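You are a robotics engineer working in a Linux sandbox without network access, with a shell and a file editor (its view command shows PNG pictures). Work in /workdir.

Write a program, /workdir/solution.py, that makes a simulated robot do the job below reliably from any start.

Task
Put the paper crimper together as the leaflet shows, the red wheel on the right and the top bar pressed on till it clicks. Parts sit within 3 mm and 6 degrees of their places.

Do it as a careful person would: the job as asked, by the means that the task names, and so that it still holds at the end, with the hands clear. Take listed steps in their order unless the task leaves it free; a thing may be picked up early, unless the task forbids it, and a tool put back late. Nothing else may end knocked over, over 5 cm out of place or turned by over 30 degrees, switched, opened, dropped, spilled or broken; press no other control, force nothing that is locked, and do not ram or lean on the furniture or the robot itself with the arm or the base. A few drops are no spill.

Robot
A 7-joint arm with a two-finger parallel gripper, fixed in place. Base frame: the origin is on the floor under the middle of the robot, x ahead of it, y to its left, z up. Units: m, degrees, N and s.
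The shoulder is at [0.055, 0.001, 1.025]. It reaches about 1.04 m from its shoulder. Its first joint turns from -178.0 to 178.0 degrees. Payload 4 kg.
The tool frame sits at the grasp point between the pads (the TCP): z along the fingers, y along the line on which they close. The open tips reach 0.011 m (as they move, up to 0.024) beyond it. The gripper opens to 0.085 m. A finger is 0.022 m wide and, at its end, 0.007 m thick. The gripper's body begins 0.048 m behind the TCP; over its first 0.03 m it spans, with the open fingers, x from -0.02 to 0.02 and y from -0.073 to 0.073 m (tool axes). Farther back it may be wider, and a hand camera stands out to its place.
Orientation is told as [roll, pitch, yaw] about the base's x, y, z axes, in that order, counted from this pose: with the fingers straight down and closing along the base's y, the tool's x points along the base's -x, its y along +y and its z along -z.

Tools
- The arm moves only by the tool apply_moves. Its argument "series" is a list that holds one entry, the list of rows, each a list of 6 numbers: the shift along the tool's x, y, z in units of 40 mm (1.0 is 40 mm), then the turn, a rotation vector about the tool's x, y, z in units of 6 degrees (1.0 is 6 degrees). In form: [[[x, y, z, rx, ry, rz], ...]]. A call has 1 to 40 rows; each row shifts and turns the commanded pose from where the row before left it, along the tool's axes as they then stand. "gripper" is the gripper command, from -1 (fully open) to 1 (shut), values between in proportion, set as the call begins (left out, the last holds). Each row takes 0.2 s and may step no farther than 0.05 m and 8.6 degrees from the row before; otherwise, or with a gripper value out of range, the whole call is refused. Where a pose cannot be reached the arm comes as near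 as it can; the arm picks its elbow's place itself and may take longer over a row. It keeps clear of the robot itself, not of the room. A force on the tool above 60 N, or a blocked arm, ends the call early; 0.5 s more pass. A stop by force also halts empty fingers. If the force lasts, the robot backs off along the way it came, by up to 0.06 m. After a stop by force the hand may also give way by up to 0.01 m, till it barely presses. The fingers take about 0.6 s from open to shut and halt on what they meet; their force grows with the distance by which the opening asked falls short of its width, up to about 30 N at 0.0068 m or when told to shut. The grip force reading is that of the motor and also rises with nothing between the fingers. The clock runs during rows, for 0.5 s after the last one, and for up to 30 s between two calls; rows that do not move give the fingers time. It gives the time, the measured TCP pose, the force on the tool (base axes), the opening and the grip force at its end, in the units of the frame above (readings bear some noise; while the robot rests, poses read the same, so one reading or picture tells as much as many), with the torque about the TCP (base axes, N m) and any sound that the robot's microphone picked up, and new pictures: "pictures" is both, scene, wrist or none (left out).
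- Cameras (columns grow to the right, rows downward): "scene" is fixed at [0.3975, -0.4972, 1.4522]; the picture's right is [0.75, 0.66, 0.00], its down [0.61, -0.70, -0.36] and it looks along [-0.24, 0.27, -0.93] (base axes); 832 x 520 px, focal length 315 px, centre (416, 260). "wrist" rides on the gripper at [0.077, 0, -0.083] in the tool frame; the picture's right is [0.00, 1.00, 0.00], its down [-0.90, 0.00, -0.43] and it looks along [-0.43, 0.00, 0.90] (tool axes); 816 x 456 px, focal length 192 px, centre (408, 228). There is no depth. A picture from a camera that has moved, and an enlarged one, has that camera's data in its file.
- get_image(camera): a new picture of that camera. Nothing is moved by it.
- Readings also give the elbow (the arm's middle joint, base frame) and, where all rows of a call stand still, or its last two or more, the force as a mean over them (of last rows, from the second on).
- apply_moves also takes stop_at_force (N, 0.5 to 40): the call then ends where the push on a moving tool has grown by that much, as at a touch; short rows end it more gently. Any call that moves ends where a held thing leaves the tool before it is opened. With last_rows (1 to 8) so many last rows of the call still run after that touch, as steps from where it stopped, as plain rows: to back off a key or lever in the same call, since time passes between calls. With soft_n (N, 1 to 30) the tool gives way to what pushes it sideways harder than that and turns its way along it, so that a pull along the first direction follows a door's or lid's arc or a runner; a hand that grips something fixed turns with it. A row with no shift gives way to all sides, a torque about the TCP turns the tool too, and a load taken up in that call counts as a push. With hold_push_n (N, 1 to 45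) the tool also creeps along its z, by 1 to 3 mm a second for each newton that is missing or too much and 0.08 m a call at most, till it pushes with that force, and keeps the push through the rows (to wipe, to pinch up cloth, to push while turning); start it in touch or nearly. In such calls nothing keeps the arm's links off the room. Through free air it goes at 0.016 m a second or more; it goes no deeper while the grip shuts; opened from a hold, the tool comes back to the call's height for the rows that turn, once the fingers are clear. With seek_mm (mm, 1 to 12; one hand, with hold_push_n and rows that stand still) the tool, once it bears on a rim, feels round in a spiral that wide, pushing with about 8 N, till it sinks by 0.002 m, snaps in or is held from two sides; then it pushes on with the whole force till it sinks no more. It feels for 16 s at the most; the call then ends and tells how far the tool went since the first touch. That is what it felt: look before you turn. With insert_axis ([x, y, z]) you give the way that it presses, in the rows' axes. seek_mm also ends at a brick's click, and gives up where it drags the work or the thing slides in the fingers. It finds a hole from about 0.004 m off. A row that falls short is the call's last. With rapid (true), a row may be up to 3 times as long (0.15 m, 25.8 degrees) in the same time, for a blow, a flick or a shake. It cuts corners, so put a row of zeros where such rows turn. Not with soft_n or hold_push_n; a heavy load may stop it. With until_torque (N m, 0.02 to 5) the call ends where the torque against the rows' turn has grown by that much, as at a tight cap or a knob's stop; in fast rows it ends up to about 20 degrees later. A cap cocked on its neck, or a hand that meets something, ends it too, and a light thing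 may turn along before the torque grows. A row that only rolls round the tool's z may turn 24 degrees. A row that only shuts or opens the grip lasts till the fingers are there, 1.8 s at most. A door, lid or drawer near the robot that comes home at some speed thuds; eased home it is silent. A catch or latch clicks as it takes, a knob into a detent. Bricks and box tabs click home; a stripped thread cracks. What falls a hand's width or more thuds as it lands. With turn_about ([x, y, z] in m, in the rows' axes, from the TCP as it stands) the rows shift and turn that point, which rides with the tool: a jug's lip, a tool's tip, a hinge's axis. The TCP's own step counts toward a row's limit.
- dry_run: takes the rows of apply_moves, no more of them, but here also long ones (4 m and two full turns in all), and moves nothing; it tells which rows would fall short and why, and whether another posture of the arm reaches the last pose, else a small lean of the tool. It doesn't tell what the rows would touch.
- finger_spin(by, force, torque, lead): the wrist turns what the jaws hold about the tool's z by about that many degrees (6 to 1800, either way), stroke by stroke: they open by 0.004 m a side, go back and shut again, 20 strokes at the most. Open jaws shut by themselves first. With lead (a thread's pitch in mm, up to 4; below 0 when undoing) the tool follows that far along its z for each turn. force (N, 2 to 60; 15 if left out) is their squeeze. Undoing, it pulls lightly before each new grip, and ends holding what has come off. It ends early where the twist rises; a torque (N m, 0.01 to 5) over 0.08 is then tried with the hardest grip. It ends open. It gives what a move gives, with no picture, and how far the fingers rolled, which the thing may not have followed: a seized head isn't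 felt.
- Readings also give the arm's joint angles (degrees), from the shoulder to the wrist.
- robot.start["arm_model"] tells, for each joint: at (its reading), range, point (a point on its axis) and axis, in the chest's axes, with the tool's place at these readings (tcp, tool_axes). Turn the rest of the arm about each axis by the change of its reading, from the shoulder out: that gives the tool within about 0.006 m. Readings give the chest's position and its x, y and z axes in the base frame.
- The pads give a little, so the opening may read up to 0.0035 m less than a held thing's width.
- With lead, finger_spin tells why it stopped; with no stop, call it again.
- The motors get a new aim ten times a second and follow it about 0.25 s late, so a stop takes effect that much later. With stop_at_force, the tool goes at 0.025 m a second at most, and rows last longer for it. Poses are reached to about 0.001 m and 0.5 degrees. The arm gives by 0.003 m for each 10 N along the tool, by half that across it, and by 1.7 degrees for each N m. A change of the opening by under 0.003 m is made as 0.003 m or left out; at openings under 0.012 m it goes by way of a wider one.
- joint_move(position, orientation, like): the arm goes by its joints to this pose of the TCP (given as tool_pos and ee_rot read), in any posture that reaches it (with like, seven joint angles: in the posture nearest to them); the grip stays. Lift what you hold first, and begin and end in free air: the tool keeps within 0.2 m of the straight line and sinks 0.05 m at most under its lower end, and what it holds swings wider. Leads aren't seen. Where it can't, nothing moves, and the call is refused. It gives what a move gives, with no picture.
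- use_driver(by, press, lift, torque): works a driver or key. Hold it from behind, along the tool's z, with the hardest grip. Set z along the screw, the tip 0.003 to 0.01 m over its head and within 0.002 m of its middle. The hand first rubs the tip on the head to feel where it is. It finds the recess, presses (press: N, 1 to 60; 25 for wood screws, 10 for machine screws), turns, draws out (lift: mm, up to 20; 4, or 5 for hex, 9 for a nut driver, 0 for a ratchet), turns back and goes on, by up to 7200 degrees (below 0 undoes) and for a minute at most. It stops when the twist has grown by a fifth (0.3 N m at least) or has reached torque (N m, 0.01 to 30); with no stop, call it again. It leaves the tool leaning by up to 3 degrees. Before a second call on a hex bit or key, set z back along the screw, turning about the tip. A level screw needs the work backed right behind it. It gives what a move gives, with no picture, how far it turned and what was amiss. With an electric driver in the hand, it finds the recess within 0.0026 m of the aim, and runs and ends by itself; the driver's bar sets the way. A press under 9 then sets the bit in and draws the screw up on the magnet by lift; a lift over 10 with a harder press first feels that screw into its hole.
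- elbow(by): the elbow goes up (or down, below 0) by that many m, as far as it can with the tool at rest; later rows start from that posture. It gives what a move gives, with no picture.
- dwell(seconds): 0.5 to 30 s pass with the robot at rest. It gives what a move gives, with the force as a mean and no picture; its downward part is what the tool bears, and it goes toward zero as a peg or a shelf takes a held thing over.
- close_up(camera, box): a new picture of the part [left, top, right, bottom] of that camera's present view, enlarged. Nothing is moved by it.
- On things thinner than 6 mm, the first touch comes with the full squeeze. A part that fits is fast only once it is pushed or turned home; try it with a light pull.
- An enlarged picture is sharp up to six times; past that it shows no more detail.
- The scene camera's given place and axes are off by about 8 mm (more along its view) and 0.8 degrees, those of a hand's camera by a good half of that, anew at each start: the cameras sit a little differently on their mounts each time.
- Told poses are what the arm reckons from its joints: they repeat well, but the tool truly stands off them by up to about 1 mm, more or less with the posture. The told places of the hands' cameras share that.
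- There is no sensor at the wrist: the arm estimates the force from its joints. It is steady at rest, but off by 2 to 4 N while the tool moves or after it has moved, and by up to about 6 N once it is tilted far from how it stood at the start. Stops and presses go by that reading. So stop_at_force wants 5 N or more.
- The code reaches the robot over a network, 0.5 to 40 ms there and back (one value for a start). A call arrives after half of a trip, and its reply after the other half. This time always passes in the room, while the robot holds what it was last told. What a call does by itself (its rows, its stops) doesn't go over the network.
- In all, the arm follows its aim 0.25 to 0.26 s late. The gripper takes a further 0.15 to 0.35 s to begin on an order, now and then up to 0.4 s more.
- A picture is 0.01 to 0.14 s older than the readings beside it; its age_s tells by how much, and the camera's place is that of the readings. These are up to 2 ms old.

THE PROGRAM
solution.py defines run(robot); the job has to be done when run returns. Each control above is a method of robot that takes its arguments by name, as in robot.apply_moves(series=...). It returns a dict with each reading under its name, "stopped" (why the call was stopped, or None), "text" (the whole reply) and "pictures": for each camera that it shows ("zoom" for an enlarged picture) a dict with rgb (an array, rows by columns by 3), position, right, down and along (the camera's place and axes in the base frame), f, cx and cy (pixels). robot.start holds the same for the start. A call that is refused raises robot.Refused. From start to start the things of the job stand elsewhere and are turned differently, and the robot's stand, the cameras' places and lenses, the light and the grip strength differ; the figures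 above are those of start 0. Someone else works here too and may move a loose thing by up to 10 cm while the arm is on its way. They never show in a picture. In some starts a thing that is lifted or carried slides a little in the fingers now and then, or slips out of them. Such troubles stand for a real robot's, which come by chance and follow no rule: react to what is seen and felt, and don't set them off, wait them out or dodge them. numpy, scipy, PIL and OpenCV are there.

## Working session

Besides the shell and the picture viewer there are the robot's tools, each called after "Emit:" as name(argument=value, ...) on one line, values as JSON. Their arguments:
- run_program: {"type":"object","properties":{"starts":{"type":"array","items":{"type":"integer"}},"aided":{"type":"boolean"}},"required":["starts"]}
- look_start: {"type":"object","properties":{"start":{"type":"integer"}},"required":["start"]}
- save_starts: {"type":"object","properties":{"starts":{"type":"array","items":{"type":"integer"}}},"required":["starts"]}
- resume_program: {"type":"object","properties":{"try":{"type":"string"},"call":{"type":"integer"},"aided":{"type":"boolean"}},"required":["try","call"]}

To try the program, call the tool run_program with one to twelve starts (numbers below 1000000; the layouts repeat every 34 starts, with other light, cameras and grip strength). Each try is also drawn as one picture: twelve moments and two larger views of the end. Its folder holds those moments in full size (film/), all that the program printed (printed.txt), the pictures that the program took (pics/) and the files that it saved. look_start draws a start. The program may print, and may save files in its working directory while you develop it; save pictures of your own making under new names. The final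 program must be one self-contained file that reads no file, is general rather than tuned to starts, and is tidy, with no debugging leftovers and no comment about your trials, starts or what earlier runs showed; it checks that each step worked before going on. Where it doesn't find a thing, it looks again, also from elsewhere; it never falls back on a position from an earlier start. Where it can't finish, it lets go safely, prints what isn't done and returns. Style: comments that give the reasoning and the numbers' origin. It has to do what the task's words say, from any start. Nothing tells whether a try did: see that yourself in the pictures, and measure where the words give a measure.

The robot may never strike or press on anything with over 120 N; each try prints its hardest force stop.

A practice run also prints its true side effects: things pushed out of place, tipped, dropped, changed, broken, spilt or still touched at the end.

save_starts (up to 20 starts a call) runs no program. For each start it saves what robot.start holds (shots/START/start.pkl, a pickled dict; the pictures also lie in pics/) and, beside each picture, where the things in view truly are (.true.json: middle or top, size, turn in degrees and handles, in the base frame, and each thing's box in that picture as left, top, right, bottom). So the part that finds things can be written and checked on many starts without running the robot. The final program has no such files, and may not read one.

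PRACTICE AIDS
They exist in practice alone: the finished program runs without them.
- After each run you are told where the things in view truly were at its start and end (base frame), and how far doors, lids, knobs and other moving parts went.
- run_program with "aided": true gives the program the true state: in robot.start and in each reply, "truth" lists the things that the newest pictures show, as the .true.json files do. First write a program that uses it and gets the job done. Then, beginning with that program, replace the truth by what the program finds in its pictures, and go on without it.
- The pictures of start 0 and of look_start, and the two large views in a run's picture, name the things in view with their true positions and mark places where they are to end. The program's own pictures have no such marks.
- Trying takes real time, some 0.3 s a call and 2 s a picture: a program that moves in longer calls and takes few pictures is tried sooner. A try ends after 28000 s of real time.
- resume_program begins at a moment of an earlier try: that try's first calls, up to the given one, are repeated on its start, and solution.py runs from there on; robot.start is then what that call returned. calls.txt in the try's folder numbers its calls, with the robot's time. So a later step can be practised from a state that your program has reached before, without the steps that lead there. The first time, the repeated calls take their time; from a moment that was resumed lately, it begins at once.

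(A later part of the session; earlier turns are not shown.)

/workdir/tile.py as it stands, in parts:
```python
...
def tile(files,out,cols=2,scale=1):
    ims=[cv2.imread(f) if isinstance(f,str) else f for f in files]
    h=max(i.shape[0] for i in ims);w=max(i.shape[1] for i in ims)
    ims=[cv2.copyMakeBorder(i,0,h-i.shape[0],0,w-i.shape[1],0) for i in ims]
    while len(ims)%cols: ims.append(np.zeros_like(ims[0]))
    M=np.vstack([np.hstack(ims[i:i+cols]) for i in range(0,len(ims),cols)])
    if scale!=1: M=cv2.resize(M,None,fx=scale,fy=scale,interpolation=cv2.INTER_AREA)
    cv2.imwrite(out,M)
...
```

```bash
cd /workdir; ls; wc -l src/*; cat src/10_geom.py src/20_models.py
```

```text
ba0.py
body.py
dimfit.py
lib0.py
meas0.py
meas1.py
meas2.py
mont.py
ov.py
pics
runs
shots
solution.py
src
start0
t1.py
tile.py
v
x0.pkl
x1.pkl
x2.pkl
  191 src/10_geom.py
  129 src/20_models.py
  138 src/30_fit.py
  130 src/40_find.py
  159 src/50_arm.py
   44 src/x_collect.py
  791 total
import functools
import itertools

import cv2
import numpy as np
from scipy import ndimage
from scipy.spatial import ConvexHull
from scipy.spatial.transform import Rotation

MM = 0.001
UP = np.array([0.0, 0.0, 1.0])


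# ---------------------------------------------------------------------------
# Poses are 4 x 4 matrices, in metres; angles are degrees unless they are fitted.
# ---------------------------------------------------------------------------

def rot(axis, degrees):
    return Rotation.from_euler(axis, degrees, degrees=True).as_matrix()


def pose(p=(0, 0, 0), R=None):
    T = np.eye(4)
    T[:3, 3] = p
    if R is not None:
        T[:3, :3] = R
    return T


def inv(T):
    return pose(-T[:3, :3].T @ T[:3, 3], T[:3, :3].T)


def apply(T, points):
    return np.asarray(points, float) @ T[:3, :3].T + T[:3, 3]


def shifted(T, by):
    return pose(by) @ T


def nudged(T, step):
    """T shifted by step[:3] and turned by the rotation vector step[3:], both in its own axes."""
    return T @ pose(step[:3], Rotation.from_rotvec(step[3:]).as_matrix())


def difference(A, B):
    """The step that nudges A to B."""
    D = inv(A) @ B
    return np.r_[D[:3, 3], Rotation.from_matrix(D[:3, :3]).as_rotvec()]


def angle_between(A, B):
    return np.degrees(np.linalg.norm(difference(A, B)[3:]))


def distance(A, B):
    return np.linalg.norm(A[:3, 3] - B[:3, 3])


def unit(v):
    return v / np.maximum(np.linalg.norm(v, axis=-1, keepdims=True), 1e-12)


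def heading(v):
    return np.degrees(np.arctan2(v[1], v[0]))


def wrap(degrees):
    return (degrees + 180.0) % 360.0 - 180.0


# ---------------------------------------------------------------------------
# Shapes: unions of convex pieces, given in millimetres.
# ---------------------------------------------------------------------------

def box(x, y, z):
    return np.array(list(itertools.product(x, y, z)), float)


def stack(*levels):
    """A convex piece through level rectangles (x range, y range, z)."""
    return np.vstack([box(x, y, [z]) for x, y, z in levels])


def round_piece(axis, at, *profile, sides=24):
    """A convex piece turned about an axis (0, 1 or 2) through `at`; profile: (place along it, radius)."""
    a = np.arange(sides) * 2 * np.pi / sides
    rings = [np.c_[np.full(sides, s), r * np.cos(a), r * np.sin(a)] for s, r in profile]
    return np.roll(np.vstack(rings), axis, axis=1) + at


class Shape:
    """Holds the faces of the pieces (for hiding and clearance) and points on their edges (for fitting)."""

    def __init__(self, pieces, holes=(), lines=(), spacing=1.5):
        self.pieces = [np.asarray(p, float) * MM for p in pieces]
        self.corners = np.vstack(self.pieces)
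        self.planes, edges = [], []
        for piece in self.pieces:
            hull = ConvexHull(piece)
            self.planes.append(np.unique(hull.equations.round(7), axis=0))
            for i, k in itertools.product(range(len(hull.simplices)), range(3)):
                j = hull.neighbors[i, k]
                n1, n2 = hull.equations[i, :3], hull.equations[j, :3]
                if j > i and n1 @ n2 < 0.9999:
                    edges.append((*piece[np.delete(hull.simplices[i], k)], n1, n2))
        self.spheres = [(p.mean(0), np.linalg.norm(p - p.mean(0), axis=1).max()) for p in self.pieces]
        P, T, N1, N2 = self._sample(edges, spacing * MM)
        # Where another piece carries a face on, or covers the edge, nothing shows.
        e = 0.15 * MM
        out = unit(N1 + N2)
        over1 = unit(N2 - N1 * np.sum(N1 * N2, 1, keepdims=True))
        over2 = unit(N1 - N2 * np.sum(N1 * N2, 1, keepdims=True))
        seam = ((self.depth(P + 2 * e * over1 - e * N1) < 0) & (self.depth(P + 2 * e * over1 + e * N1) > 0)
                | (self.depth(P + 2 * e * over2 - e * N2) < 0) & (self.depth(P + 2 * e * over2 + e * N2) > 0))
        buried = ((self.depth(P + e * out) < 0) & (self.depth(P + e * (N1 - 0.3 * N2)) < 0)
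                  & (self.depth(P + e * (N2 - 0.3 * N1)) < 0))
        # A bend of under 20 degrees is a facet of something round: it shows only as an outline.
        sharp = np.sum(N1 * N2, 1) < np.cos(np.radians(20))
        keep = ~(seam & sharp) & ~buried
        P, T, N1, N2, self.sharp = P[keep], T[keep], N1[keep], N2[keep], sharp[keep]
        # Rims of holes and printed lines lie in a face.
        drawn = [(np.array(a) * MM, np.array(b) * MM, np.array(n, float), np.array(n, float)) for a, b, n in lines]
        for centre, radius, side in holes:
            ring = round_piece(2, centre, (0, radius), sides=32) * MM
            drawn += [(a, b, side * UP, side * UP) for a, b in zip(ring, np.roll(ring, 1, axis=0))]
        if drawn:
            more = self._sample(drawn, spacing * MM)
            P, T, N1, N2 = (np.vstack(pair) for pair in zip((P, T, N1, N2), more))
            self.sharp = np.r_[self.sharp, np.ones(len(more[0]), bool)]
        self.P, self.T, self.N1, self.N2 = P, T, N1, N2

    @staticmethod
    def _sample(edges, spacing):
        out = []
        for a, b, n1, n2 in edges:
            count = max(1, int(round(np.linalg.norm(b - a) / spacing)))
            s = (np.arange(count)[:, None] + 0.5) / count
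            out.append(np.c_[a + s * (b - a), np.tile(np.r_[unit(b - a), n1, n2], (count, 1))])
        return np.split(np.vstack(out), 4, axis=1)

    def depth(self, points):
        """About how far the points lie outside the shape (below 0: inside)."""
        return np.min([(points @ pl[:, :3].T + pl[:, 3]).max(1) for pl in self.planes], axis=0)

    def skin(self):
        """Points all over the faces, 4 mm apart at most: closer than the pins are thick."""
        points = []
        for piece in self.pieces:
            for a, b, c in piece[ConvexHull(piece).simplices]:
                n = int(np.ceil(max(np.linalg.norm(e) for e in (a - b, b - c, c - a)) / (2 * MM)))
                i, j = np.triu_indices(n + 1)
                points.append(a + np.outer(i, b - a) / n + np.outer(j - i, c - a) / n)
        points = np.vstack(points)
        _, first = np.unique(np.floor(points / (3.5 * MM)), axis=0, return_index=True)
        return np.vstack([self.corners, points[first]])

    def clearance(self, points, enough):
        """The least distance of the points from the shape, or `enough` if none is nearer."""
        least = enough
        points = points[np.all((points > self.corners.min(0) - enough) & (points < self.corners.max(0) + enough), 1)]
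        for piece, planes in zip(self.pieces, self.planes):
            near = points[np.all((points > piece.min(0) - enough) & (points < piece.max(0) + enough), 1)]
            if len(near):
                least = min(least, (near @ planes[:, :3].T + planes[:, 3]).max(1).min())
        return least

    def hides(self, points, eye):
        """Which of the lines from the points to the eye pass through the shape."""
        hidden = np.zeros(len(points), bool)
        rays = unit(points - eye)
        for planes, (centre, radius) in zip(self.planes, self.spheres):
            near = np.flatnonzero(~hidden & (np.linalg.norm(np.cross(rays, centre - eye), axis=1) < radius))
            start = points[near] @ planes[:, :3].T + planes[:, 3] + 0.03 * MM
            rate = planes[:, :3] @ eye + planes[:, 3] + 0.03 * MM - start
            t = -start / np.where(np.abs(rate) < 1e-12, 1e-12, rate)
            enter = np.where(rate < 0, t, 0).max(1)
            leave = np.where(rate >= 0, t, 1).min(1)
            hidden[near] = np.maximum(enter, 0) < np.minimum(leave, 1)
        return hidden

    def facing(self, eye):
        """Indices of the edge points that show from the eye (in the shape's axes)."""
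        to_eye = unit(eye - self.P)
        f1, f2 = np.sum(self.N1 * to_eye, 1), np.sum(self.N2 * to_eye, 1)
        shows = np.where(self.sharp, (f1 > 0) | (f2 > 0), f1 * f2 < 0)
        # An edge seen end on has no direction in the picture.
        index = np.flatnonzero(shows & (np.abs(np.sum(self.T * to_eye, 1)) < 0.97))
        return index[~self.hides(self.P[index] + 0.2 * MM * to_eye[index], eye)]


# ---------------------------------------------------------------------------
# The kit, measured in enlarged pictures (mm).  The frame's axes: x to the right
# and y to the back as the leaflet draws it, z up from the table, the origin
# midway between the slots.  Every part has the same axes when it is in place.
# ---------------------------------------------------------------------------

SIDES = (-1, 1)
SLOT_X = 56.0           # middle of an upright
SLOT_FLOOR = 29.2
UPRIGHT_TOP = 88.5
PIN_TOP = 101.5         # the two pins for the bar
POST_Y = -48.0          # the two posts for the feed plate
POST_TOP = 38.0
POST_PIN_TOP = 45.6


def frame_shape():
    pieces = [box((-65.6, 65.6), (-77.6, 39.6), (0, 8))]
    for s in SIDES:
        x = s * np.array([50.0, 62.0])
        pieces.append(box(x, (-5.4, 5.4), (8, SLOT_FLOOR)))
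        for t in SIDES:
            # The prongs' 2 mm chamfers lead the axles and the blocks in.
            y = t * np.array([5.4, 24.0])
            pieces.append(stack((x, y, 8), (x, y, UPRIGHT_TOP - 2), (x + (2 * s, -2 * s), y + (2 * t, 0), UPRIGHT_TOP)))
        pieces += [round_piece(2, (s * SLOT_X, -s * 15.5, 0), (UPRIGHT_TOP, 3), (PIN_TOP - 1.2, 3), (PIN_TOP, 1.8)),
                   round_piece(2, (s * 22, POST_Y, 0), (8, 7), (POST_TOP, 7)),
                   round_piece(2, (s * 22, POST_Y, 0), (POST_TOP, 3), (POST_PIN_TOP - 1.2, 3), (POST_PIN_TOP, 1.8))]
        pieces += [round_piece(2, (s * 52, y, 0), (8, 4), (10, 4)) for y in (-67, 32)]
    return Shape(pieces)


def roller_pieces(wheel):
    """The origin is the middle of the fluted barrel."""
    at = np.zeros(3)
    pieces = [round_piece(0, at, (-46, 11.8), (46, 11.8)),
              round_piece(0, at, (-49, 6), (-46, 8), (46, 8), (49, 6)),
              round_piece(0, at, (-62.5, 5), (70 if wheel else 62.5, 5))]
    if wheel:
        pieces.append(round_piece(0, at, (70, 21.6), (82, 21.6)))
    return pieces


def block_shape():
    """A web that runs in the slot and two flanges that straddle the upright; the origin is under the web."""
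    x = (-6.3, 6.3)
    web = stack((x, (-3, 3), 0), (x, (-5, 5), 3), (x, (-5, 5), 24.8))
    return Shape([web] + [box((s * 6.3, s * 9.35), (-10, 10), (4, 24.8)) for s in SIDES], spacing=0.7)


def plate_shape():
    holes = [((s * 22, 0, z), 3.5, side) for s in SIDES for z, side in ((8, 1), (0, -1))]
    return Shape([box((-46, 46), (-25, 25), (0, 8)), box((-46, -37.5), (-24.9, 24.9), (8, 21))], holes)


def bar_shape():
    holes = [((s * SLOT_X, -s * 15.5, z), 3.5, side) for s in SIDES for z, side in ((12, 1), (0, -1))]
    return Shape([box((-68, 68), (-22, 22), (0, 12))], holes)


REST_AXLE_Z = 27.0      # height of a roller's axis in the wooden rest
REST_AXLE_Y = 32.0


def rest_shape():
    pieces = [box((-59, 59), (-46, 46), (0, 4))]
    for s in SIDES:
        x = (s * 51, s * 59)
        pieces.append(box(x, (-46, 46), (4, 21.5)))
        for t, u in itertools.product(SIDES, SIDES):
            wide, narrow = t * REST_AXLE_Y + u * np.array([[5.5, 12], [8, 12]])
            pieces.append(stack((x, wide, 21.5), (x, wide, 25), (x, narrow, 28)))
    return Shape(pieces)


def leaflet_shape():
    """The leaflet's board leans back on a wedge; the origin is the middle of its foot edge."""
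    return Shape([stack(((-210, 210), (0, 165), 0), ((-210, 210), (112, 116), 279))], spacing=6)


FRAME, REST, LEAFLET = frame_shape(), rest_shape(), leaflet_shape()


# ---------------------------------------------------------------------------
# The hand, in tool axes (mm): the task's figures, the rest measured in side views.
# ---------------------------------------------------------------------------

FULL_GAP = 0.085


def tip_reach(gap):
    """How far the tips stand beyond the TCP (m): 11 mm when open, then they swing out on links of 57.5 mm."""
    return 0.011 + np.sqrt(0.0575 ** 2 - (0.037 - (FULL_GAP - gap) / 2) ** 2) - 0.044


def link(half_width, side, radius, *joints):
    a = np.arange(8) * np.pi / 4
    ring = radius * np.c_[np.cos(a), np.sin(a)]
    return np.array([(x, side * y, z) for x in (-half_width, half_width) for j in joints for y, z in ring + j])


@functools.lru_cache(maxsize=None)
def hand_shape(gap_mm):
    """The first four pieces are the fingertips."""
    g, tip = gap_mm / 2, tip_reach(gap_mm * MM) / MM
    crank = 0.8 * (1 - gap_mm * MM / FULL_GAP)
    crank_end = (30.6 + 31.5 * np.cos(crank) + 4.1 * np.sin(crank), -83.5 + 31.5 * np.sin(crank) - 4.1 * np.cos(crank))
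    knuckle, heel = (g + 7.7, tip - 44.5), (g + 25.7, tip - 51)
    pieces = []
    for s in SIDES:
        pieces += [box((-11, 11), (s * g, s * (g + 7)), (tip - 37.5, tip)),
                   box((-7.5, 7.5), (s * (g + 7), s * (g + 14)), (tip - 37.5, tip - 5))]
    for s in SIDES:
        pieces += [link(19.5, s, 6.5, (13.2, -77.5), knuckle), link(13.5, s, 7.5, knuckle, heel),
                   link(13.5, s, 7.5, heel, crank_end), link(7, s, 7.5, crank_end, (30.6, -83.5))]
    pieces += [stack(((-15, 15), (-42, 42), -98), ((-15, 15), (-42, 42), -78), ((-15, 15), (-25, 25), -56),
                     ((-8, 8), (-18, 18), -48)),
               round_piece(2, (0, 0, 0), (-98, 41), (-140, 42), (-200, 47), (-350, 47), sides=12),
               box((-58, -35), (-19, 19), (-119, -81)),
               stack(((38, 88), (-50, 50), -172), ((38, 88), (-50, 50), -136)),
               box((38, 80), (-7, 7), (-128, -102)),
               box((-15, 15), (-15, 15), (-15, 15)) @ rot("y", -25).T + (84, 0, -99)]
    return Shape(pieces, spacing=50)


def hand(gap):
    return hand_shape(int(round(np.clip(gap, 0, FULL_GAP) / MM)))
```

```bash
cd /workdir; cat src/30_fit.py src/40_find.py
```

```text
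# ---------------------------------------------------------------------------
# Fitting shapes to the edges in pictures
# ---------------------------------------------------------------------------

class View:
    """A picture with its camera's pose; `camera` is the told pose, put right by the mount's error."""

    def __init__(self, picture, mount=np.zeros(6), tool=None, gap=None):
        axes = np.stack([picture["right"], picture["down"], picture["along"]], 1)
        self.told = pose(picture["position"], Rotation.from_matrix(axes).as_matrix())
        self.camera = nudged(self.told, mount)
        self.f = float(picture["f"])
        # Told pixels count from the picture's corner, array indices from the first pixel's middle.
        self.centre = np.array([picture["cx"], picture["cy"]], float) - 0.5
        self.rgb = cv2.GaussianBlur(np.asarray(picture["rgb"], np.float32), (0, 0), 0.7)
        self.size = np.array(self.rgb.shape[1::-1])
        self.tool, self.gap = tool, gap

    @property
    def eye(self):
        return self.camera[:3, 3]

    def project(self, points, camera=None):
        q = apply(inv(self.camera if camera is None else camera), points)
        return q[..., :2] / np.maximum(q[..., 2:], 1e-4) * self.f + self.centre

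    def rays(self, pixels):
        d = (np.asarray(pixels, float) - self.centre) / self.f
        return np.concatenate([d, np.ones(d.shape[:-1] + (1,))], -1) @ self.camera[:3, :3].T

    def on_level(self, pixels, z):
        d = self.rays(pixels)
        return self.eye + d * (z - self.eye[2]) / np.minimum(d[..., 2:], -1e-3)

    def inside(self, pixels, margin=2):
        return np.all((pixels >= margin) & (pixels <= self.size - 1 - margin), axis=-1)

    def sample(self, pixels, image=None):
        image = self.rgb if image is None else image
        flat = pixels.reshape(-1, 2).astype(np.float32)
        # cv2.remap takes under 32767 rows and columns.
        grid = np.resize(flat, (len(flat) // 1000 + 1, 1000, 2))
        values = cv2.remap(image, grid, None, cv2.INTER_LINEAR, borderMode=cv2.BORDER_REPLICATE)
        return values.reshape((-1,) + image.shape[2:])[:len(flat)].reshape(pixels.shape[:-1] + image.shape[2:])

    def hidden(self, points, blockers):
        out = np.zeros(len(points), bool)
        for shape, T in blockers:
            back = inv(T)
            out |= shape.hides(apply(back, points), apply(back, self.eye))
        return out

    def edges_of(self, shape, T, blockers=()):
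        """The shape's edge points that show here: their indices, pixels, and normals in the picture."""
        index = shape.facing(apply(inv(T), self.eye))
        index = index[self.inside(self.project(apply(T, shape.P[index])), 4)]
        world = apply(T, shape.P[index])
        index = index[~self.hidden(world + 0.3 * MM * unit(self.eye - world), blockers)]
        at = self.project(apply(T, shape.P[index]))
        along = unit(self.project(apply(T, shape.P[index] + 0.1 * MM * shape.T[index])) - at)
        return index, at, np.c_[-along[:, 1], along[:, 0]]

    def find_edges(self, at, normal, reach):
        """For each point, how far along its normal the likeliest edge lies (pixels), and its strength."""
        s = np.arange(-int(reach) - 3, int(reach) + 4)
        along = np.c_[normal[:, 1], -normal[:, 0]]
        grid = (at[:, None, None] + s[None, :, None, None] * normal[:, None, None]
                + np.arange(-2, 3)[None, None, :, None] * along[:, None, None])
        profile = self.sample(grid).mean(2)
        slope = np.linalg.norm(profile[:, 2:] - profile[:, :-2], axis=2) / 2
        before, peak, after = slope[:, :-2], slope[:, 1:-1], slope[:, 2:]
        place = s[2:-2] + 0.5 * (before - after) / np.minimum(before - 2 * peak + after, -1e-6)
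        # Grain alone gives slopes of up to about 2 grey levels a pixel.
        is_edge = (peak >= before) & (peak > after) & (peak > 2.0)
        merit = np.where(is_edge, np.sqrt(peak) * np.exp(-(np.clip(place / reach, -5, 5)) ** 2), 0)
        best = merit.argmax(1)
        rows = np.arange(len(at))
        found = merit[rows, best] > 0
        return np.where(found, place[rows, best], 0), np.where(found, peak[rows, best], 0)


class Sighting:
    """One shape in one view; `place` gives the shape's pose from the numbers being fitted."""

    def __init__(self, view, shape, place, blockers=(), camera=None):
        self.view, self.shape, self.place, self.blockers = view, shape, place, blockers
        self.camera = camera or (lambda x: view.camera)

    def match(self, x, reach):
        """Pairs the shape's edge points with edges in the picture up to `reach` metres off."""
        view, T = self.view, self.place(x)
        view.camera = self.camera(x)
        index, at, self.normal = view.edges_of(self.shape, T, self.blockers)
        self.points = self.shape.P[index]
        middle = apply(T, self.points.mean(0) if len(index) else np.zeros(3))
        self.scale = view.f / max(apply(inv(view.camera), middle)[2], 0.05)
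        self.reach = max(1.5, reach * self.scale)
        offset, self.strength = view.find_edges(at, self.normal, self.reach)
        self.target = at + offset[:, None] * self.normal

    def misses(self, x):
        at = self.view.project(apply(self.place(x), self.points), self.camera(x))
        return np.sum((at - self.target) * self.normal, 1)

    def agreeing(self, x):
        """Which edge points have an edge within 0.3 mm (or 0.8 pixels)."""
        return (self.strength > 0) & (np.abs(self.misses(x)) < max(0.8, 0.3 * MM * self.scale))


def fit(sightings, x, spread, reaches, prior=None):
    """Moves the numbers x till the shapes' edges lie on the pictures' edges.

    `spread` tells how far each number is expected to lie from `prior` (its first value if not given).
    `reaches` (mm) narrow the search round by round. Returns x and the share of edge points that agree.
    """
    x = np.array(x, float)
    prior = x.copy() if prior is None else prior
    for reach in reaches:
        for s in sightings:
            s.match(x, reach * MM)
        seen = [s for s in sightings if len(s.points)]
        if not seen:
            return x, 0.0
        for _ in range(3):
            H = np.diag(1 / spread ** 2)
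            g = (x - prior) / spread ** 2
            for s in seen:
                r = s.misses(x)
                J = np.stack([s.misses(x + 1e-6 * e) - r for e in np.eye(len(x))], 1) / 1e-6
                # Points on one edge err together: a sighting counts as 60 points of half a pixel at most.
                w = np.minimum(s.strength / 8, 1) / (1 + (r / max(0.5, s.reach / 3)) ** 2) ** 2
                w *= min(1, 60 / len(r)) / max(0.5, s.reach / 6) ** 2
                H += J.T @ (w[:, None] * J)
                g += J.T @ (w * r)
            x -= np.linalg.solve(H, g)
    return x, float(np.mean(np.concatenate([s.agreeing(x) for s in seen])))


# ---------------------------------------------------------------------------
# Finding things: colour says about where, the outline says how they lie
# ---------------------------------------------------------------------------

def ramp(value, low, high):
    return np.clip((value - low) / (high - low), 0, 1).astype(np.float32)


def hue_sat_val(rgb):
    hue, sat, val = cv2.split(cv2.cvtColor(np.maximum(rgb, 1e-3).astype(np.float32), cv2.COLOR_RGB2HSV))
    return (hue + 60) % 360 - 60, sat, val


def green(rgb):
    """The frame's paint; the band is wide, since it is sought before the light's colour is known."""
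    hue, sat, val = hue_sat_val(rgb)
    return ramp(hue, 65, 80) * ramp(hue, 168, 158) * ramp(sat, 0.08, 0.16) * ramp(val, 12, 24)


def silhouette(view, shape, T, size=None, scale=1.0, corner=0.0):
    """The shape filled in, in the view's pixels times `scale`, counted from `corner`."""
    image = np.zeros(tuple(view.size[::-1] if size is None else size[::-1]), np.uint8)
    for piece in shape.pieces:
        world = apply(T, piece)
        if apply(inv(view.camera), world)[:, 2].min() > 0.005:
            at = (view.project(world) + 0.5) * scale - 0.5 - corner
            cv2.fillConvexPoly(image, cv2.convexHull(np.round(at * 16).astype(np.int32)), 1, shift=4)
    return image


def search(view, colour, shape, guesses, radius):
    """Slides the shape over the picture from each guessed pose, up to `radius` along the level.

    A place scores by the colour map inside the outline less that just outside, plus how well the
    picture's edges run along the shape's. Returns (score, pose) for each guess, the best first.
    """
    middle = shape.corners.mean(0)
    per_metre = view.f / apply(inv(view.camera), apply(guesses[0], middle))[2]
    # The shape is made about 70 pixels long, so that guesses 6 degrees apart leave it 2 pixels off at most.
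    scale = min(1.0, 70 / (np.linalg.norm(np.ptp(shape.corners, axis=0)) * per_metre))
    rgb, colour = (cv2.resize(image, None, fx=scale, fy=scale, interpolation=cv2.INTER_AREA)
                   for image in (view.rgb, colour))
    gx, gy = cv2.Sobel(rgb, -1, 1, 0, scale=1 / 8), cv2.Sobel(rgb, -1, 0, 1, scale=1 / 8)
    # Twice the edge's angle, so that light-to-dark and dark-to-light count alike.
    energy = (gx * gx + gy * gy).sum(2) + 4.0 ** 2
    twice = cv2.GaussianBlur(np.dstack([(gx * gx - gy * gy).sum(2), 2 * (gx * gy).sum(2)]) / energy[..., None], (0, 0), 1)
    slide = int(np.ceil(radius * per_metre * scale))
    pad = slide + 160
    maps = cv2.copyMakeBorder(np.dstack([colour, twice]), pad, pad, pad, pad, cv2.BORDER_CONSTANT)
    found = []
    for T in guesses:
        outline = (view.project(apply(T, shape.corners)) + 0.5) * scale - 0.5
        corner = np.floor(outline.min(0)).astype(int) - 5
        size = np.ceil(outline.max(0)).astype(int) + 6 - corner
        low, high = corner + pad - slide, corner + pad + slide + size
        _, at, normal = view.edges_of(shape, T)
        if len(at) < 10 or low.min() < 0 or np.any(high > maps.shape[1::-1]):
            continue
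        filled = silhouette(view, shape, T, size, scale, corner)
        ring = cv2.dilate(filled, np.ones((9, 9), np.uint8)) - filled
        template = np.zeros(filled.shape + (3,), np.float32)
        template[..., 0] = filled / filled.sum() - ring / ring.sum()
        u, v = np.round((at + 0.5) * scale - 0.5 - corner).astype(int).T
        np.add.at(template, (v, u, 1), (normal[:, 0] ** 2 - normal[:, 1] ** 2) / len(at))
        np.add.at(template, (v, u, 2), 2 * normal[:, 0] * normal[:, 1] / len(at))
        scores = cv2.matchTemplate(maps[low[1]:high[1], low[0]:high[0]], template, cv2.TM_CCORR)
        _, score, _, best = cv2.minMaxLoc(scores)
        was = apply(T, middle)
        now = view.on_level(view.project(was) + (np.array(best) - slide) / scale, was[2])
        found.append((score, shifted(T, now - was)))
    return sorted(found, key=lambda pair: -pair[0])


def turned_about_up(T, degrees, about):
    R = rot("z", degrees)
    return pose(about - R @ about, R) @ T


def fit_lying(views, shape, T, reaches, blockers=lambda view: (), sink=1.5 * MM, tilt=0.0):
    """Fits a shape that rests on something: free to shift and turn on the level, `sink` and `tilt` otherwise."""
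    about = apply(T, shape.corners.mean(0))

    def place(x):
        return pose(about + x[:3], Rotation.from_rotvec(x[3:]).as_matrix()) @ shifted(T, -about)

    lean = max(np.radians(tilt), 1e-5)
    x, share = fit([Sighting(view, shape, place, blockers(view)) for view in views],
                   np.zeros(6), np.array([0.02, 0.02, sink, lean, lean, 0.3]), reaches)
    return place(x), share


def colour_share(view, colour, shape, T, blockers=()):
    """The mean of the colour map over what shows of the shape."""
    shows = silhouette(view, shape, T)
    v, u = np.nonzero(shows[::3, ::3])
    pixels = 3.0 * np.c_[u, v]
    middle = apply(T, shape.corners.mean(0))
    points = view.eye + view.rays(pixels) * apply(inv(view.camera), middle)[2]
    pixels = pixels[~view.hidden(points, blockers)]
    return float(view.sample(pixels, colour).mean()) if len(pixels) > 10 else 0.0


def locate(view, colour, shape, stances, around, radius, turn=360, blockers=(), **freedom):
    """The pose of a shape that lies near `around` in one of its stances: (edge share, colour share, pose)."""
    middle = shape.corners.mean(0)

    def guess(stance, yaw, at):
        T = turned_about_up(stance, yaw, np.zeros(3))
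        return shifted(T, np.r_[at[:2] - apply(T, middle)[:2], 0])

    if radius > 0.03:
        # The outline changes with the angle of view, so a wide search is followed by a narrow one.
        rough = search(view, colour, shape, [guess(s, a, around) for s in stances for a in range(0, turn, 12)], radius)
        if not rough:
            return 0.0, 0.0, None
        around, radius = apply(rough[0][1], middle), 0.025
    ranked = search(view, colour, shape, [guess(s, a, around) for s in stances for a in range(0, turn, 6)], radius)
    size = np.linalg.norm(np.ptp(shape.corners, axis=0)) / MM
    tried, best = [], (0.0, 0.0, None)
    for score, T in ranked:
        if len(tried) == 4 or score < 0.7 * ranked[0][0]:
            break
        if all(angle_between(T, other) > 15 for other in tried):
            tried.append(T)
            T, share = fit_lying([view], shape, T, [size / 25, size / 40, size / 70, 1, 0.6], lambda _: blockers, **freedom)
            result = (share, colour_share(view, colour, shape, T, blockers), T)
            best = max(best, result, key=lambda r: r[0] + 0.5 * r[1])
    return best
```

```bash
cd /workdir; cat src/50_arm.py src/x_collect.py; cat tile.py; cat dimfit.py | head -60
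```

```text
# ---------------------------------------------------------------------------
# The arm
# ---------------------------------------------------------------------------

FINGERS_DOWN = np.diag([-1.0, 1.0, -1.0])


class GiveUp(Exception):
    """The job cannot be carried on."""


def tool_axes(yaw, pitch=0.0, roll=0.0):
    """Yaw 0 has the camera on the base's -x side; pitch raises the camera and turns its look downward."""
    return rot("z", yaw) @ rot("y", pitch) @ rot("x", roll) @ FINGERS_DOWN


def lean_and_yaw(T):
    """Splits a tool's orientation into a yaw and then a lean (a level rotation vector)."""
    z = T[:3, 2]
    lean = unit(np.cross(-UP, z)) * np.arccos(np.clip(-z[2], -1, 1))
    upright = Rotation.from_rotvec(-lean).as_matrix() @ T[:3, :3]
    return lean, heading(-upright[:, 0])


class Arm:
    def __init__(self, robot):
        self.robot = robot
        self.sounds = []
        self._read(robot.start)
        self.aim = self.tool.copy()
        self.command = -1.0
        self.mount = np.zeros(6)
        wide = View(robot.start["pictures"]["wrist"])
        self.lens = wide
        self.camera_in_tool = inv(self.tool) @ wide.told
        model = robot.start["arm_model"]
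        joints = np.array(model["point"])
        self.shoulder = np.array(robot.start["chest position"]) + joints[1]
        self.upper_arm = np.linalg.norm(joints[3] - joints[1])
        self.forearm = np.linalg.norm(joints[5] - joints[3])
        self.hand_length = np.linalg.norm(np.array(model["tcp"]) - joints[5])

    def _read(self, reply):
        self.reply = reply
        axes = Rotation.from_euler("xyz", reply["ee_rot"], degrees=True).as_matrix() @ FINGERS_DOWN
        self.tool = pose(reply["tool_pos"], axes)
        self.gap = reply["finger_gap"]
        self.sounds += [line for line in reply["text"].splitlines() if line.startswith("sound")]

    # -- what the arm can reach ---------------------------------------------

    def azimuth(self, point):
        return heading(point - self.shoulder)

    def outward(self, point):
        return unit((point - self.shoulder) * (1, 1, 0))

    def posture(self, T):
        """With the elbow up: the slack in the arm's stretch (m), the elbow, and the two last joints' angles."""
        z = T[:3, 2]
        to_wrist = T[:3, 3] - self.hand_length * z - self.shoulder
        stretch = np.linalg.norm(to_wrist)
        along = to_wrist / stretch
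        cos = np.clip((self.upper_arm ** 2 + stretch ** 2 - self.forearm ** 2) / (2 * self.upper_arm * stretch), -1, 1)
        elbow = self.upper_arm * (cos * along + np.sqrt(1 - cos ** 2) * unit(UP - along * along[2]))
        forearm = unit(to_wrist - elbow)
        y = unit(np.cross(z, forearm))
        twist = np.degrees(np.arctan2(np.cross(T[:3, 1], y) @ z, T[:3, 1] @ y))
        return self.upper_arm + self.forearm - stretch, self.shoulder + elbow, np.degrees(np.arccos(forearm @ z)), twist

    def reaches(self, T, twist_limit=160):
        """Margins from the joints' ends (117 and 175 degrees), from a straight wrist, and from a straight elbow."""
        slack, _, bend, twist = self.posture(T)
        return 0.006 < slack < 0.42 and 15 < bend < 112 and abs(twist) <= twist_limit

    def twist(self, T):
        """The last joint's angle; near its ends the present pose's sign is taken from the reading."""
        twist = self.posture(T)[3]
        if distance(T, self.aim) < 0.002 and angle_between(T, self.aim) < 1:
            reading = self.reply["joint angles"][6]
            twist = reading + wrap(twist - reading)
        return twist

    def between(self, A, B, step=0.02, turn=6.0):
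        """Poses from A to B, on an arc about the shoulder, with the wrist turning the way that avoids its end."""
        (lean_a, yaw_a), (lean_b, yaw_b) = lean_and_yaw(A), lean_and_yaw(B)
        a, b = A[:3, 3] - self.shoulder, B[:3, 3] - self.shoulder
        swing = heading(b) - heading(a)
        expected = self.twist(B) - self.twist(A) + swing
        spin = expected + wrap(yaw_b - yaw_a - expected)
        if distance(A, B) < 0.08 and angle_between(A, B) < 20:
            spin = wrap(spin)
        length = np.linalg.norm([np.radians(swing) * max(np.hypot(*a[:2]), np.hypot(*b[:2])),
                                 np.hypot(*a[:2]) - np.hypot(*b[:2]), a[2] - b[2]])
        count = int(max(1, np.ceil(length / step), np.ceil((abs(spin) + np.degrees(np.linalg.norm(lean_b - lean_a))) / turn)))
        poses = []
        for s in np.arange(1, count + 1) / count:
            radius = (1 - s) * np.hypot(*a[:2]) + s * np.hypot(*b[:2])
            p = self.shoulder + rot("z", heading(a) + s * swing) @ (radius, 0, (1 - s) * a[2] + s * b[2])
            lean = Rotation.from_rotvec((1 - s) * lean_a + s * lean_b).as_matrix()
            poses.append(pose(p, lean @ tool_axes(yaw_a + s * spin)))
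        return poses

    # -- moving --------------------------------------------------------------

    def follow(self, waypoints, step=0.03, turn=8.0, gap=None, **options):
        """Goes through the waypoints; tells whether it came to the last one unhindered.

        Rows count from the commanded pose, so that is tracked here as `aim`.
        """
        poses = [self.aim]
        for waypoint in waypoints:
            poses += self.between(poses[-1], waypoint, step, turn)
        # A last row that stands still lets the arm settle before a picture.
        poses.append(poses[-1])
        if gap is not None:
            self.command = float(np.clip(1 - 2 * gap / FULL_GAP, -1, 1))
        for first in range(0, len(poses) - 1, 40):
            part = poses[first:first + 41]
            rows = [(difference(A, B) / np.repeat([0.04, np.radians(6)], 3)).tolist() for A, B in zip(part, part[1:])]
            self._read(self.robot.apply_moves(series=[rows], gripper=self.command, **options))
            if self.reply["stopped"] or any(key.startswith("out of reach") for key in self.reply):
                self.aim = self.tool.copy()
                return False
            # Moves end some 0.4 mm off at random; only an error that lasts is worth taking over.
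            self.aim = nudged(part[-1], 0.15 * difference(part[-1], self.tool))
        return True

    def set_gap(self, gap):
        """A call of one still row lasts till the fingers are there; a gap of 0 grips as hard as it can."""
        self.command = float(np.clip(1 - 2 * gap / FULL_GAP, -1, 1))
        self._read(self.robot.apply_moves(series=[[[0.0] * 6]], gripper=self.command))

    # -- looking -------------------------------------------------------------

    def camera_at(self, tool):
        return nudged(tool @ self.camera_in_tool, self.mount)

    def look(self, points=None):
        """A wrist picture, enlarged to hold the given points."""
        if points is None:
            picture = self.robot.get_image(camera="wrist")["pictures"]["wrist"]
        else:
            size = self.lens.size
            at = np.clip(self.lens.project(points, self.camera_at(self.tool)), 0, size)
            # Past six times an enlargement shows no more.
            half = size / 2 * np.clip(np.max((np.ptp(at, axis=0) + 8) / size), 1 / 6, 1)
            middle = np.clip((at.min(0) + at.max(0)) / 2, half, size - half)
            corners = [int(round(c)) for c in (*(middle - half), *(middle + half))]
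            picture = self.robot.close_up(camera="wrist", box=corners)["pictures"]["zoom"]
        return View(picture, self.mount, self.tool.copy(), self.gap)

    def viewpoint(self, target, yaw, pitch, away):
        """The tool pose that has the target `away` from the camera, 6 degrees off its axis, clear of the fingers."""
        R = tool_axes(yaw, pitch)
        sight = self.camera_in_tool[:3, :3] @ rot("x", 6) @ UP
        return pose(target - R @ (self.camera_in_tool[:3, 3] + away * sight), R)
import pickle
def cube(c,h): return c+box((-1,1),(-1,1),(-1,1))*h
def run(robot):
    arm=Arm(robot)
    store={}
    ax=np.arange(-1,1,0.005);G=np.stack([*np.meshgrid(ax,ax,indexing='ij'),np.full((400,400),0.76)],-1);tot=0
    for c in ['scene','wrist']:
        v=View(robot.start['pictures'][c]);px=v.project(G)
        m=v.sample(px,green(v.rgb))*v.inside(px)*(apply(inv(v.camera),G)[...,2]>0)
        r=np.hypot(G[...,0],G[...,1]);tot=tot+ndimage.uniform_filter(m,24)*((r>0.3)&(r<0.9))
    F=G[np.unravel_index(tot.argmax(),tot.shape)]
    class Rec:
        def __getattr__(s,n):
            def f(**k):
                r=getattr(robot,n)(**k)
                if n in('get_image','close_up'): s.pic=list(r['pictures'].values())[0]
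                return r
            return f
    rec=Rec();arm.robot=rec
    def look(name,pts=None):
        v=arm.look(pts);store[name]=(rec.pic,arm.tool.copy(),arm.gap);return v
    az=arm.azimuth(F)
    T=pose(F-0.11*arm.outward(F),tool_axes(az+180));T[2,3]=1.04
    up=arm.aim.copy();up[2,3]=max(up[2,3],1.05)
    print(arm.follow([up,T]),arm.reply['joint angles'],arm.posture(arm.tool))
    look('wide0')
    v=look('f0',F+box((-.13,.13),(-.13,.13),(0,.02)))
    sh,cs,TF=locate(v,green(v.rgb),FRAME,[pose((0,0,0.74))],F,0.08,blockers=[(hand(arm.gap),arm.tool)],sink=0.01)
    print('frame',sh,cs,TF[:3,3],heading(TF[:3,0]))
    yawF=heading(TF[:3,0]);views=[v]
    tgt=apply(TF,[0,-0.02,0.04])
    for i,(dy,pitch,away) in enumerate([(0,0,0.23),(-90,40,0.22),(-180,0,0.23)]):
        T=arm.viewpoint(tgt,yawF+dy,pitch,away)
        print(arm.reaches(T),arm.follow([T]),arm.reply['joint angles'],arm.posture(arm.tool))
        views.append(look(f'c{i}',apply(TF,FRAME.corners)))
    for name,x in (('L',-0.13),('R',0.13)):
        p=apply(TF,[x,-0.11,0.26])
        T=pose(p,tool_axes(yawF-90,10))
        while not arm.reaches(T): T=shifted(T,-0.01*arm.outward(p))
        print(arm.follow([T]),arm.reply['joint angles'],arm.posture(arm.tool))
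        look('wide'+name)
        look('z'+name,apply(TF,box((x*1.3-0.22,x*1.3+0.22),(-0.2,0.1),(0,0.02))))
    store['TF']=TF;store['start']={k:v for k,v in robot.start.items()}
    pickle.dump(store,open('data.pkl','wb'))
import sys,cv2,numpy as np
def tile(files,out,cols=2,scale=1):
    ims=[cv2.imread(f) if isinstance(f,str) else f for f in files]
    h=max(i.shape[0] for i in ims);w=max(i.shape[1] for i in ims)
    ims=[cv2.copyMakeBorder(i,0,h-i.shape[0],0,w-i.shape[1],0) for i in ims]
    while len(ims)%cols: ims.append(np.zeros_like(ims[0]))
    M=np.vstack([np.hstack(ims[i:i+cols]) for i in range(0,len(ims),cols)])
    if scale!=1: M=cv2.resize(M,None,fx=scale,fy=scale,interpolation=cv2.INTER_AREA)
    cv2.imwrite(out,M)
if __name__=='__main__': tile(sys.argv[4:],sys.argv[1],int(sys.argv[2]),float(sys.argv[3]))
for f in ['10_geom','30_fit']: exec(open(f'src/{f}.py').read())
import pickle
from tile import tile
from scipy.spatial import cKDTree
np.set_printoptions(precision=3,suppress=True,linewidth=200)
def draw(v,items,up=1,blockers=(),gamma=1):
    im=(255*(np.clip(v.rgb[:,:,::-1],0,255)/255)**gamma).astype(np.uint8)
    if up!=1: im=cv2.resize(im,None,fx=up,fy=up,interpolation=cv2.INTER_CUBIC)
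    for S,T in items:
        i,at,n=v.edges_of(S,T,blockers)
        for u in at:
            u=np.round((u+0.5)*up-0.5).astype(int)
            if 0<=u[0]<im.shape[1] and 0<=u[1]<im.shape[0]: im[u[1],u[0]]=(255,0,255)
    return im
def dimfit(build,D,free,views,place,camera,x,spread,reaches=(1.5,1,.7,.5,.5),spacing=1.0,blockers=None,dsig=1.0,pspread=None):
    """joint fit of x and dims"""
    D=dict(D);x=np.array(x,float);x0=x.copy()
    for reach in reaches:
        S=build(D,spacing);SS=[]
        for i,v in enumerate(views):
            s=Sighting(v,S,(lambda x,i=i:place(x,i)),blockers(i) if blockers else (),(lambda x,i=i:camera(x,i)));s.match(x,reach*MM);SS.append(s)
        # displacement of edge points with each dim
        disp={}
        for k in free:
            S2=build(dict(D,**{k:D[k]+0.02}),spacing)
            tr=cKDTree(np.c_[S2.P,S2.T**2*0.002]);dd,j=tr.query(np.c_[S.P,S.T**2*0.002])
            dv=S2.P[j]-S.P; dv-=S.T*np.sum(dv*S.T,1,keepdims=True); dv[np.linalg.norm(dv,axis=1)>0.1*MM]=0
            disp[k]=dv/0.02
        tr=cKDTree(S.P);dD=np.zeros(len(free))
        base=[(s.points.copy(),tr.query(s.points)[1]) for s in SS]
        for it in range(4):
            n=len(x)+len(free);H=np.diag(np.r_[1/spread**2,np.ones(len(free))/dsig**2]);g=np.r_[(x-x0)/spread**2,dD/dsig**2]
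            for s,(P,ix) in zip(SS,base):
                if not len(P): continue
                Pn=P+sum(disp[k][ix]*d for k,d in zip(free,dD)); s.points=Pn;r=s.misses(x)
                J=[(s.misses(x+1e-6*e)-r)/1e-6 for e in np.eye(len(x))]
                for k in free:
                    s.points=Pn+disp[k][ix]*0.01;J.append((s.misses(x)-r)/0.01)
                s.points=Pn
                J=np.stack(J,1);w=np.minimum(s.strength/8,1)/(1+(r/max(.5,s.reach/3))**2)**2*0.5
                H+=J.T@(w[:,None]*J);g+=J.T@(w*r)
            st=-np.linalg.solve(H,g);x+=st[:len(x)];dD+=st[len(x):]
        for k,d in zip(free,dD): D[k]=float(round(D[k]+d,2))
    print('agree',[round(float(s.agreeing(x).mean()),2) for s in SS],'rms',[round(float(np.std(s.misses(x)[s.agreeing(x)])),2) for s in SS])
    return D,x
```

```bash
cd /workdir; ls runs; ls runs/010_start0; export OMP_NUM_THREADS=1; python -c "
import pickle,cv2,numpy as np
from tile import tile
for s in (0,1):
    d=pickle.load(open(f'runs/010_start{s}/data.pkl','rb'))
    tile([np.ascontiguousarray(d[k][0]['rgb'][:,:,::-1]) for k in ['wide0','f0','c0','c1','wideL','zL','wideR','zR']],f'v/s{s}.png',2,1)
"; cat shots/0/pics/*scene.true.json | head -80
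```

```text
002_start1
004_start3
005_start3
006_start3
007_start5
008_start5
009_start3
010_start0
010_start1
010_start10
010_start11
010_start2
010_start3
010_start4
010_start5
010_start6
010_start7
010_start8
010_start9
calls.txt
data.pkl
film
film.png
pics
printed.txt
solution.py
{"time_s": 0.0, "things": [{"name": "red-wheeled roller", "centre": [0.525, -0.308, 0.767], "size": [0.044, 0.044, 0.147], "yaw": 23.0, "tilt": 90, "foot_top_z": [0.745, 0.789], "box": [479, 338, 550, 368]}, {"name": "plain fluted roller", "centre": [0.583, -0.338, 0.767], "size": [0.024, 0.024, 0.125], "yaw": 5.0, "tilt": 90, "foot_top_z": [0.755, 0.779], "box": [501, 369, 561, 392]}, {"name": "bearing block", "centre": [0.547, -0.467, 0.752], "size": [0.019, 0.02, 0.025], "yaw": 80.0, "tilt": 0, "foot_top_z": [0.74, 0.765], "box": [470, 412, 486, 428]}, {"name": "bearing block", "centre": [0.257, -0.597, 0.752], "size": [0.019, 0.02, 0.025], "yaw": -118.0, "tilt": 0, "foot_top_z": [0.74, 0.765], "box": [323, 365, 336, 378]}, {"name": "feed plate", "centre": [0.325, -0.504, 0.75], "size": [0.092, 0.05, 0.021], "yaw": 77.0, "tilt": 0, "foot_top_z": [0.74, 0.761], "box": [359, 337, 408, 383]}, {"name": "top bar", "centre": [0.222, -0.664, 0.746], "size": [0.136, 0.044, 0.012], "yaw": -47.0, "tilt": 0, "foot_top_z": [0.74, 0.752], "box": [279, 352, 309, 423]}, {"name": "door", "centre": [-0.404, -0.334, 0.999], "handles": [[-0.54, -0.085, 0.978]], "moves": "turns", "axis": [0.0, 0.0, -1.0], "pivot": [-0.11, -0.594, 1.0], "now": 0.0, "shut_open": [0.0, 100.0], "box": [0, 0, 319, 319]}]}
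```

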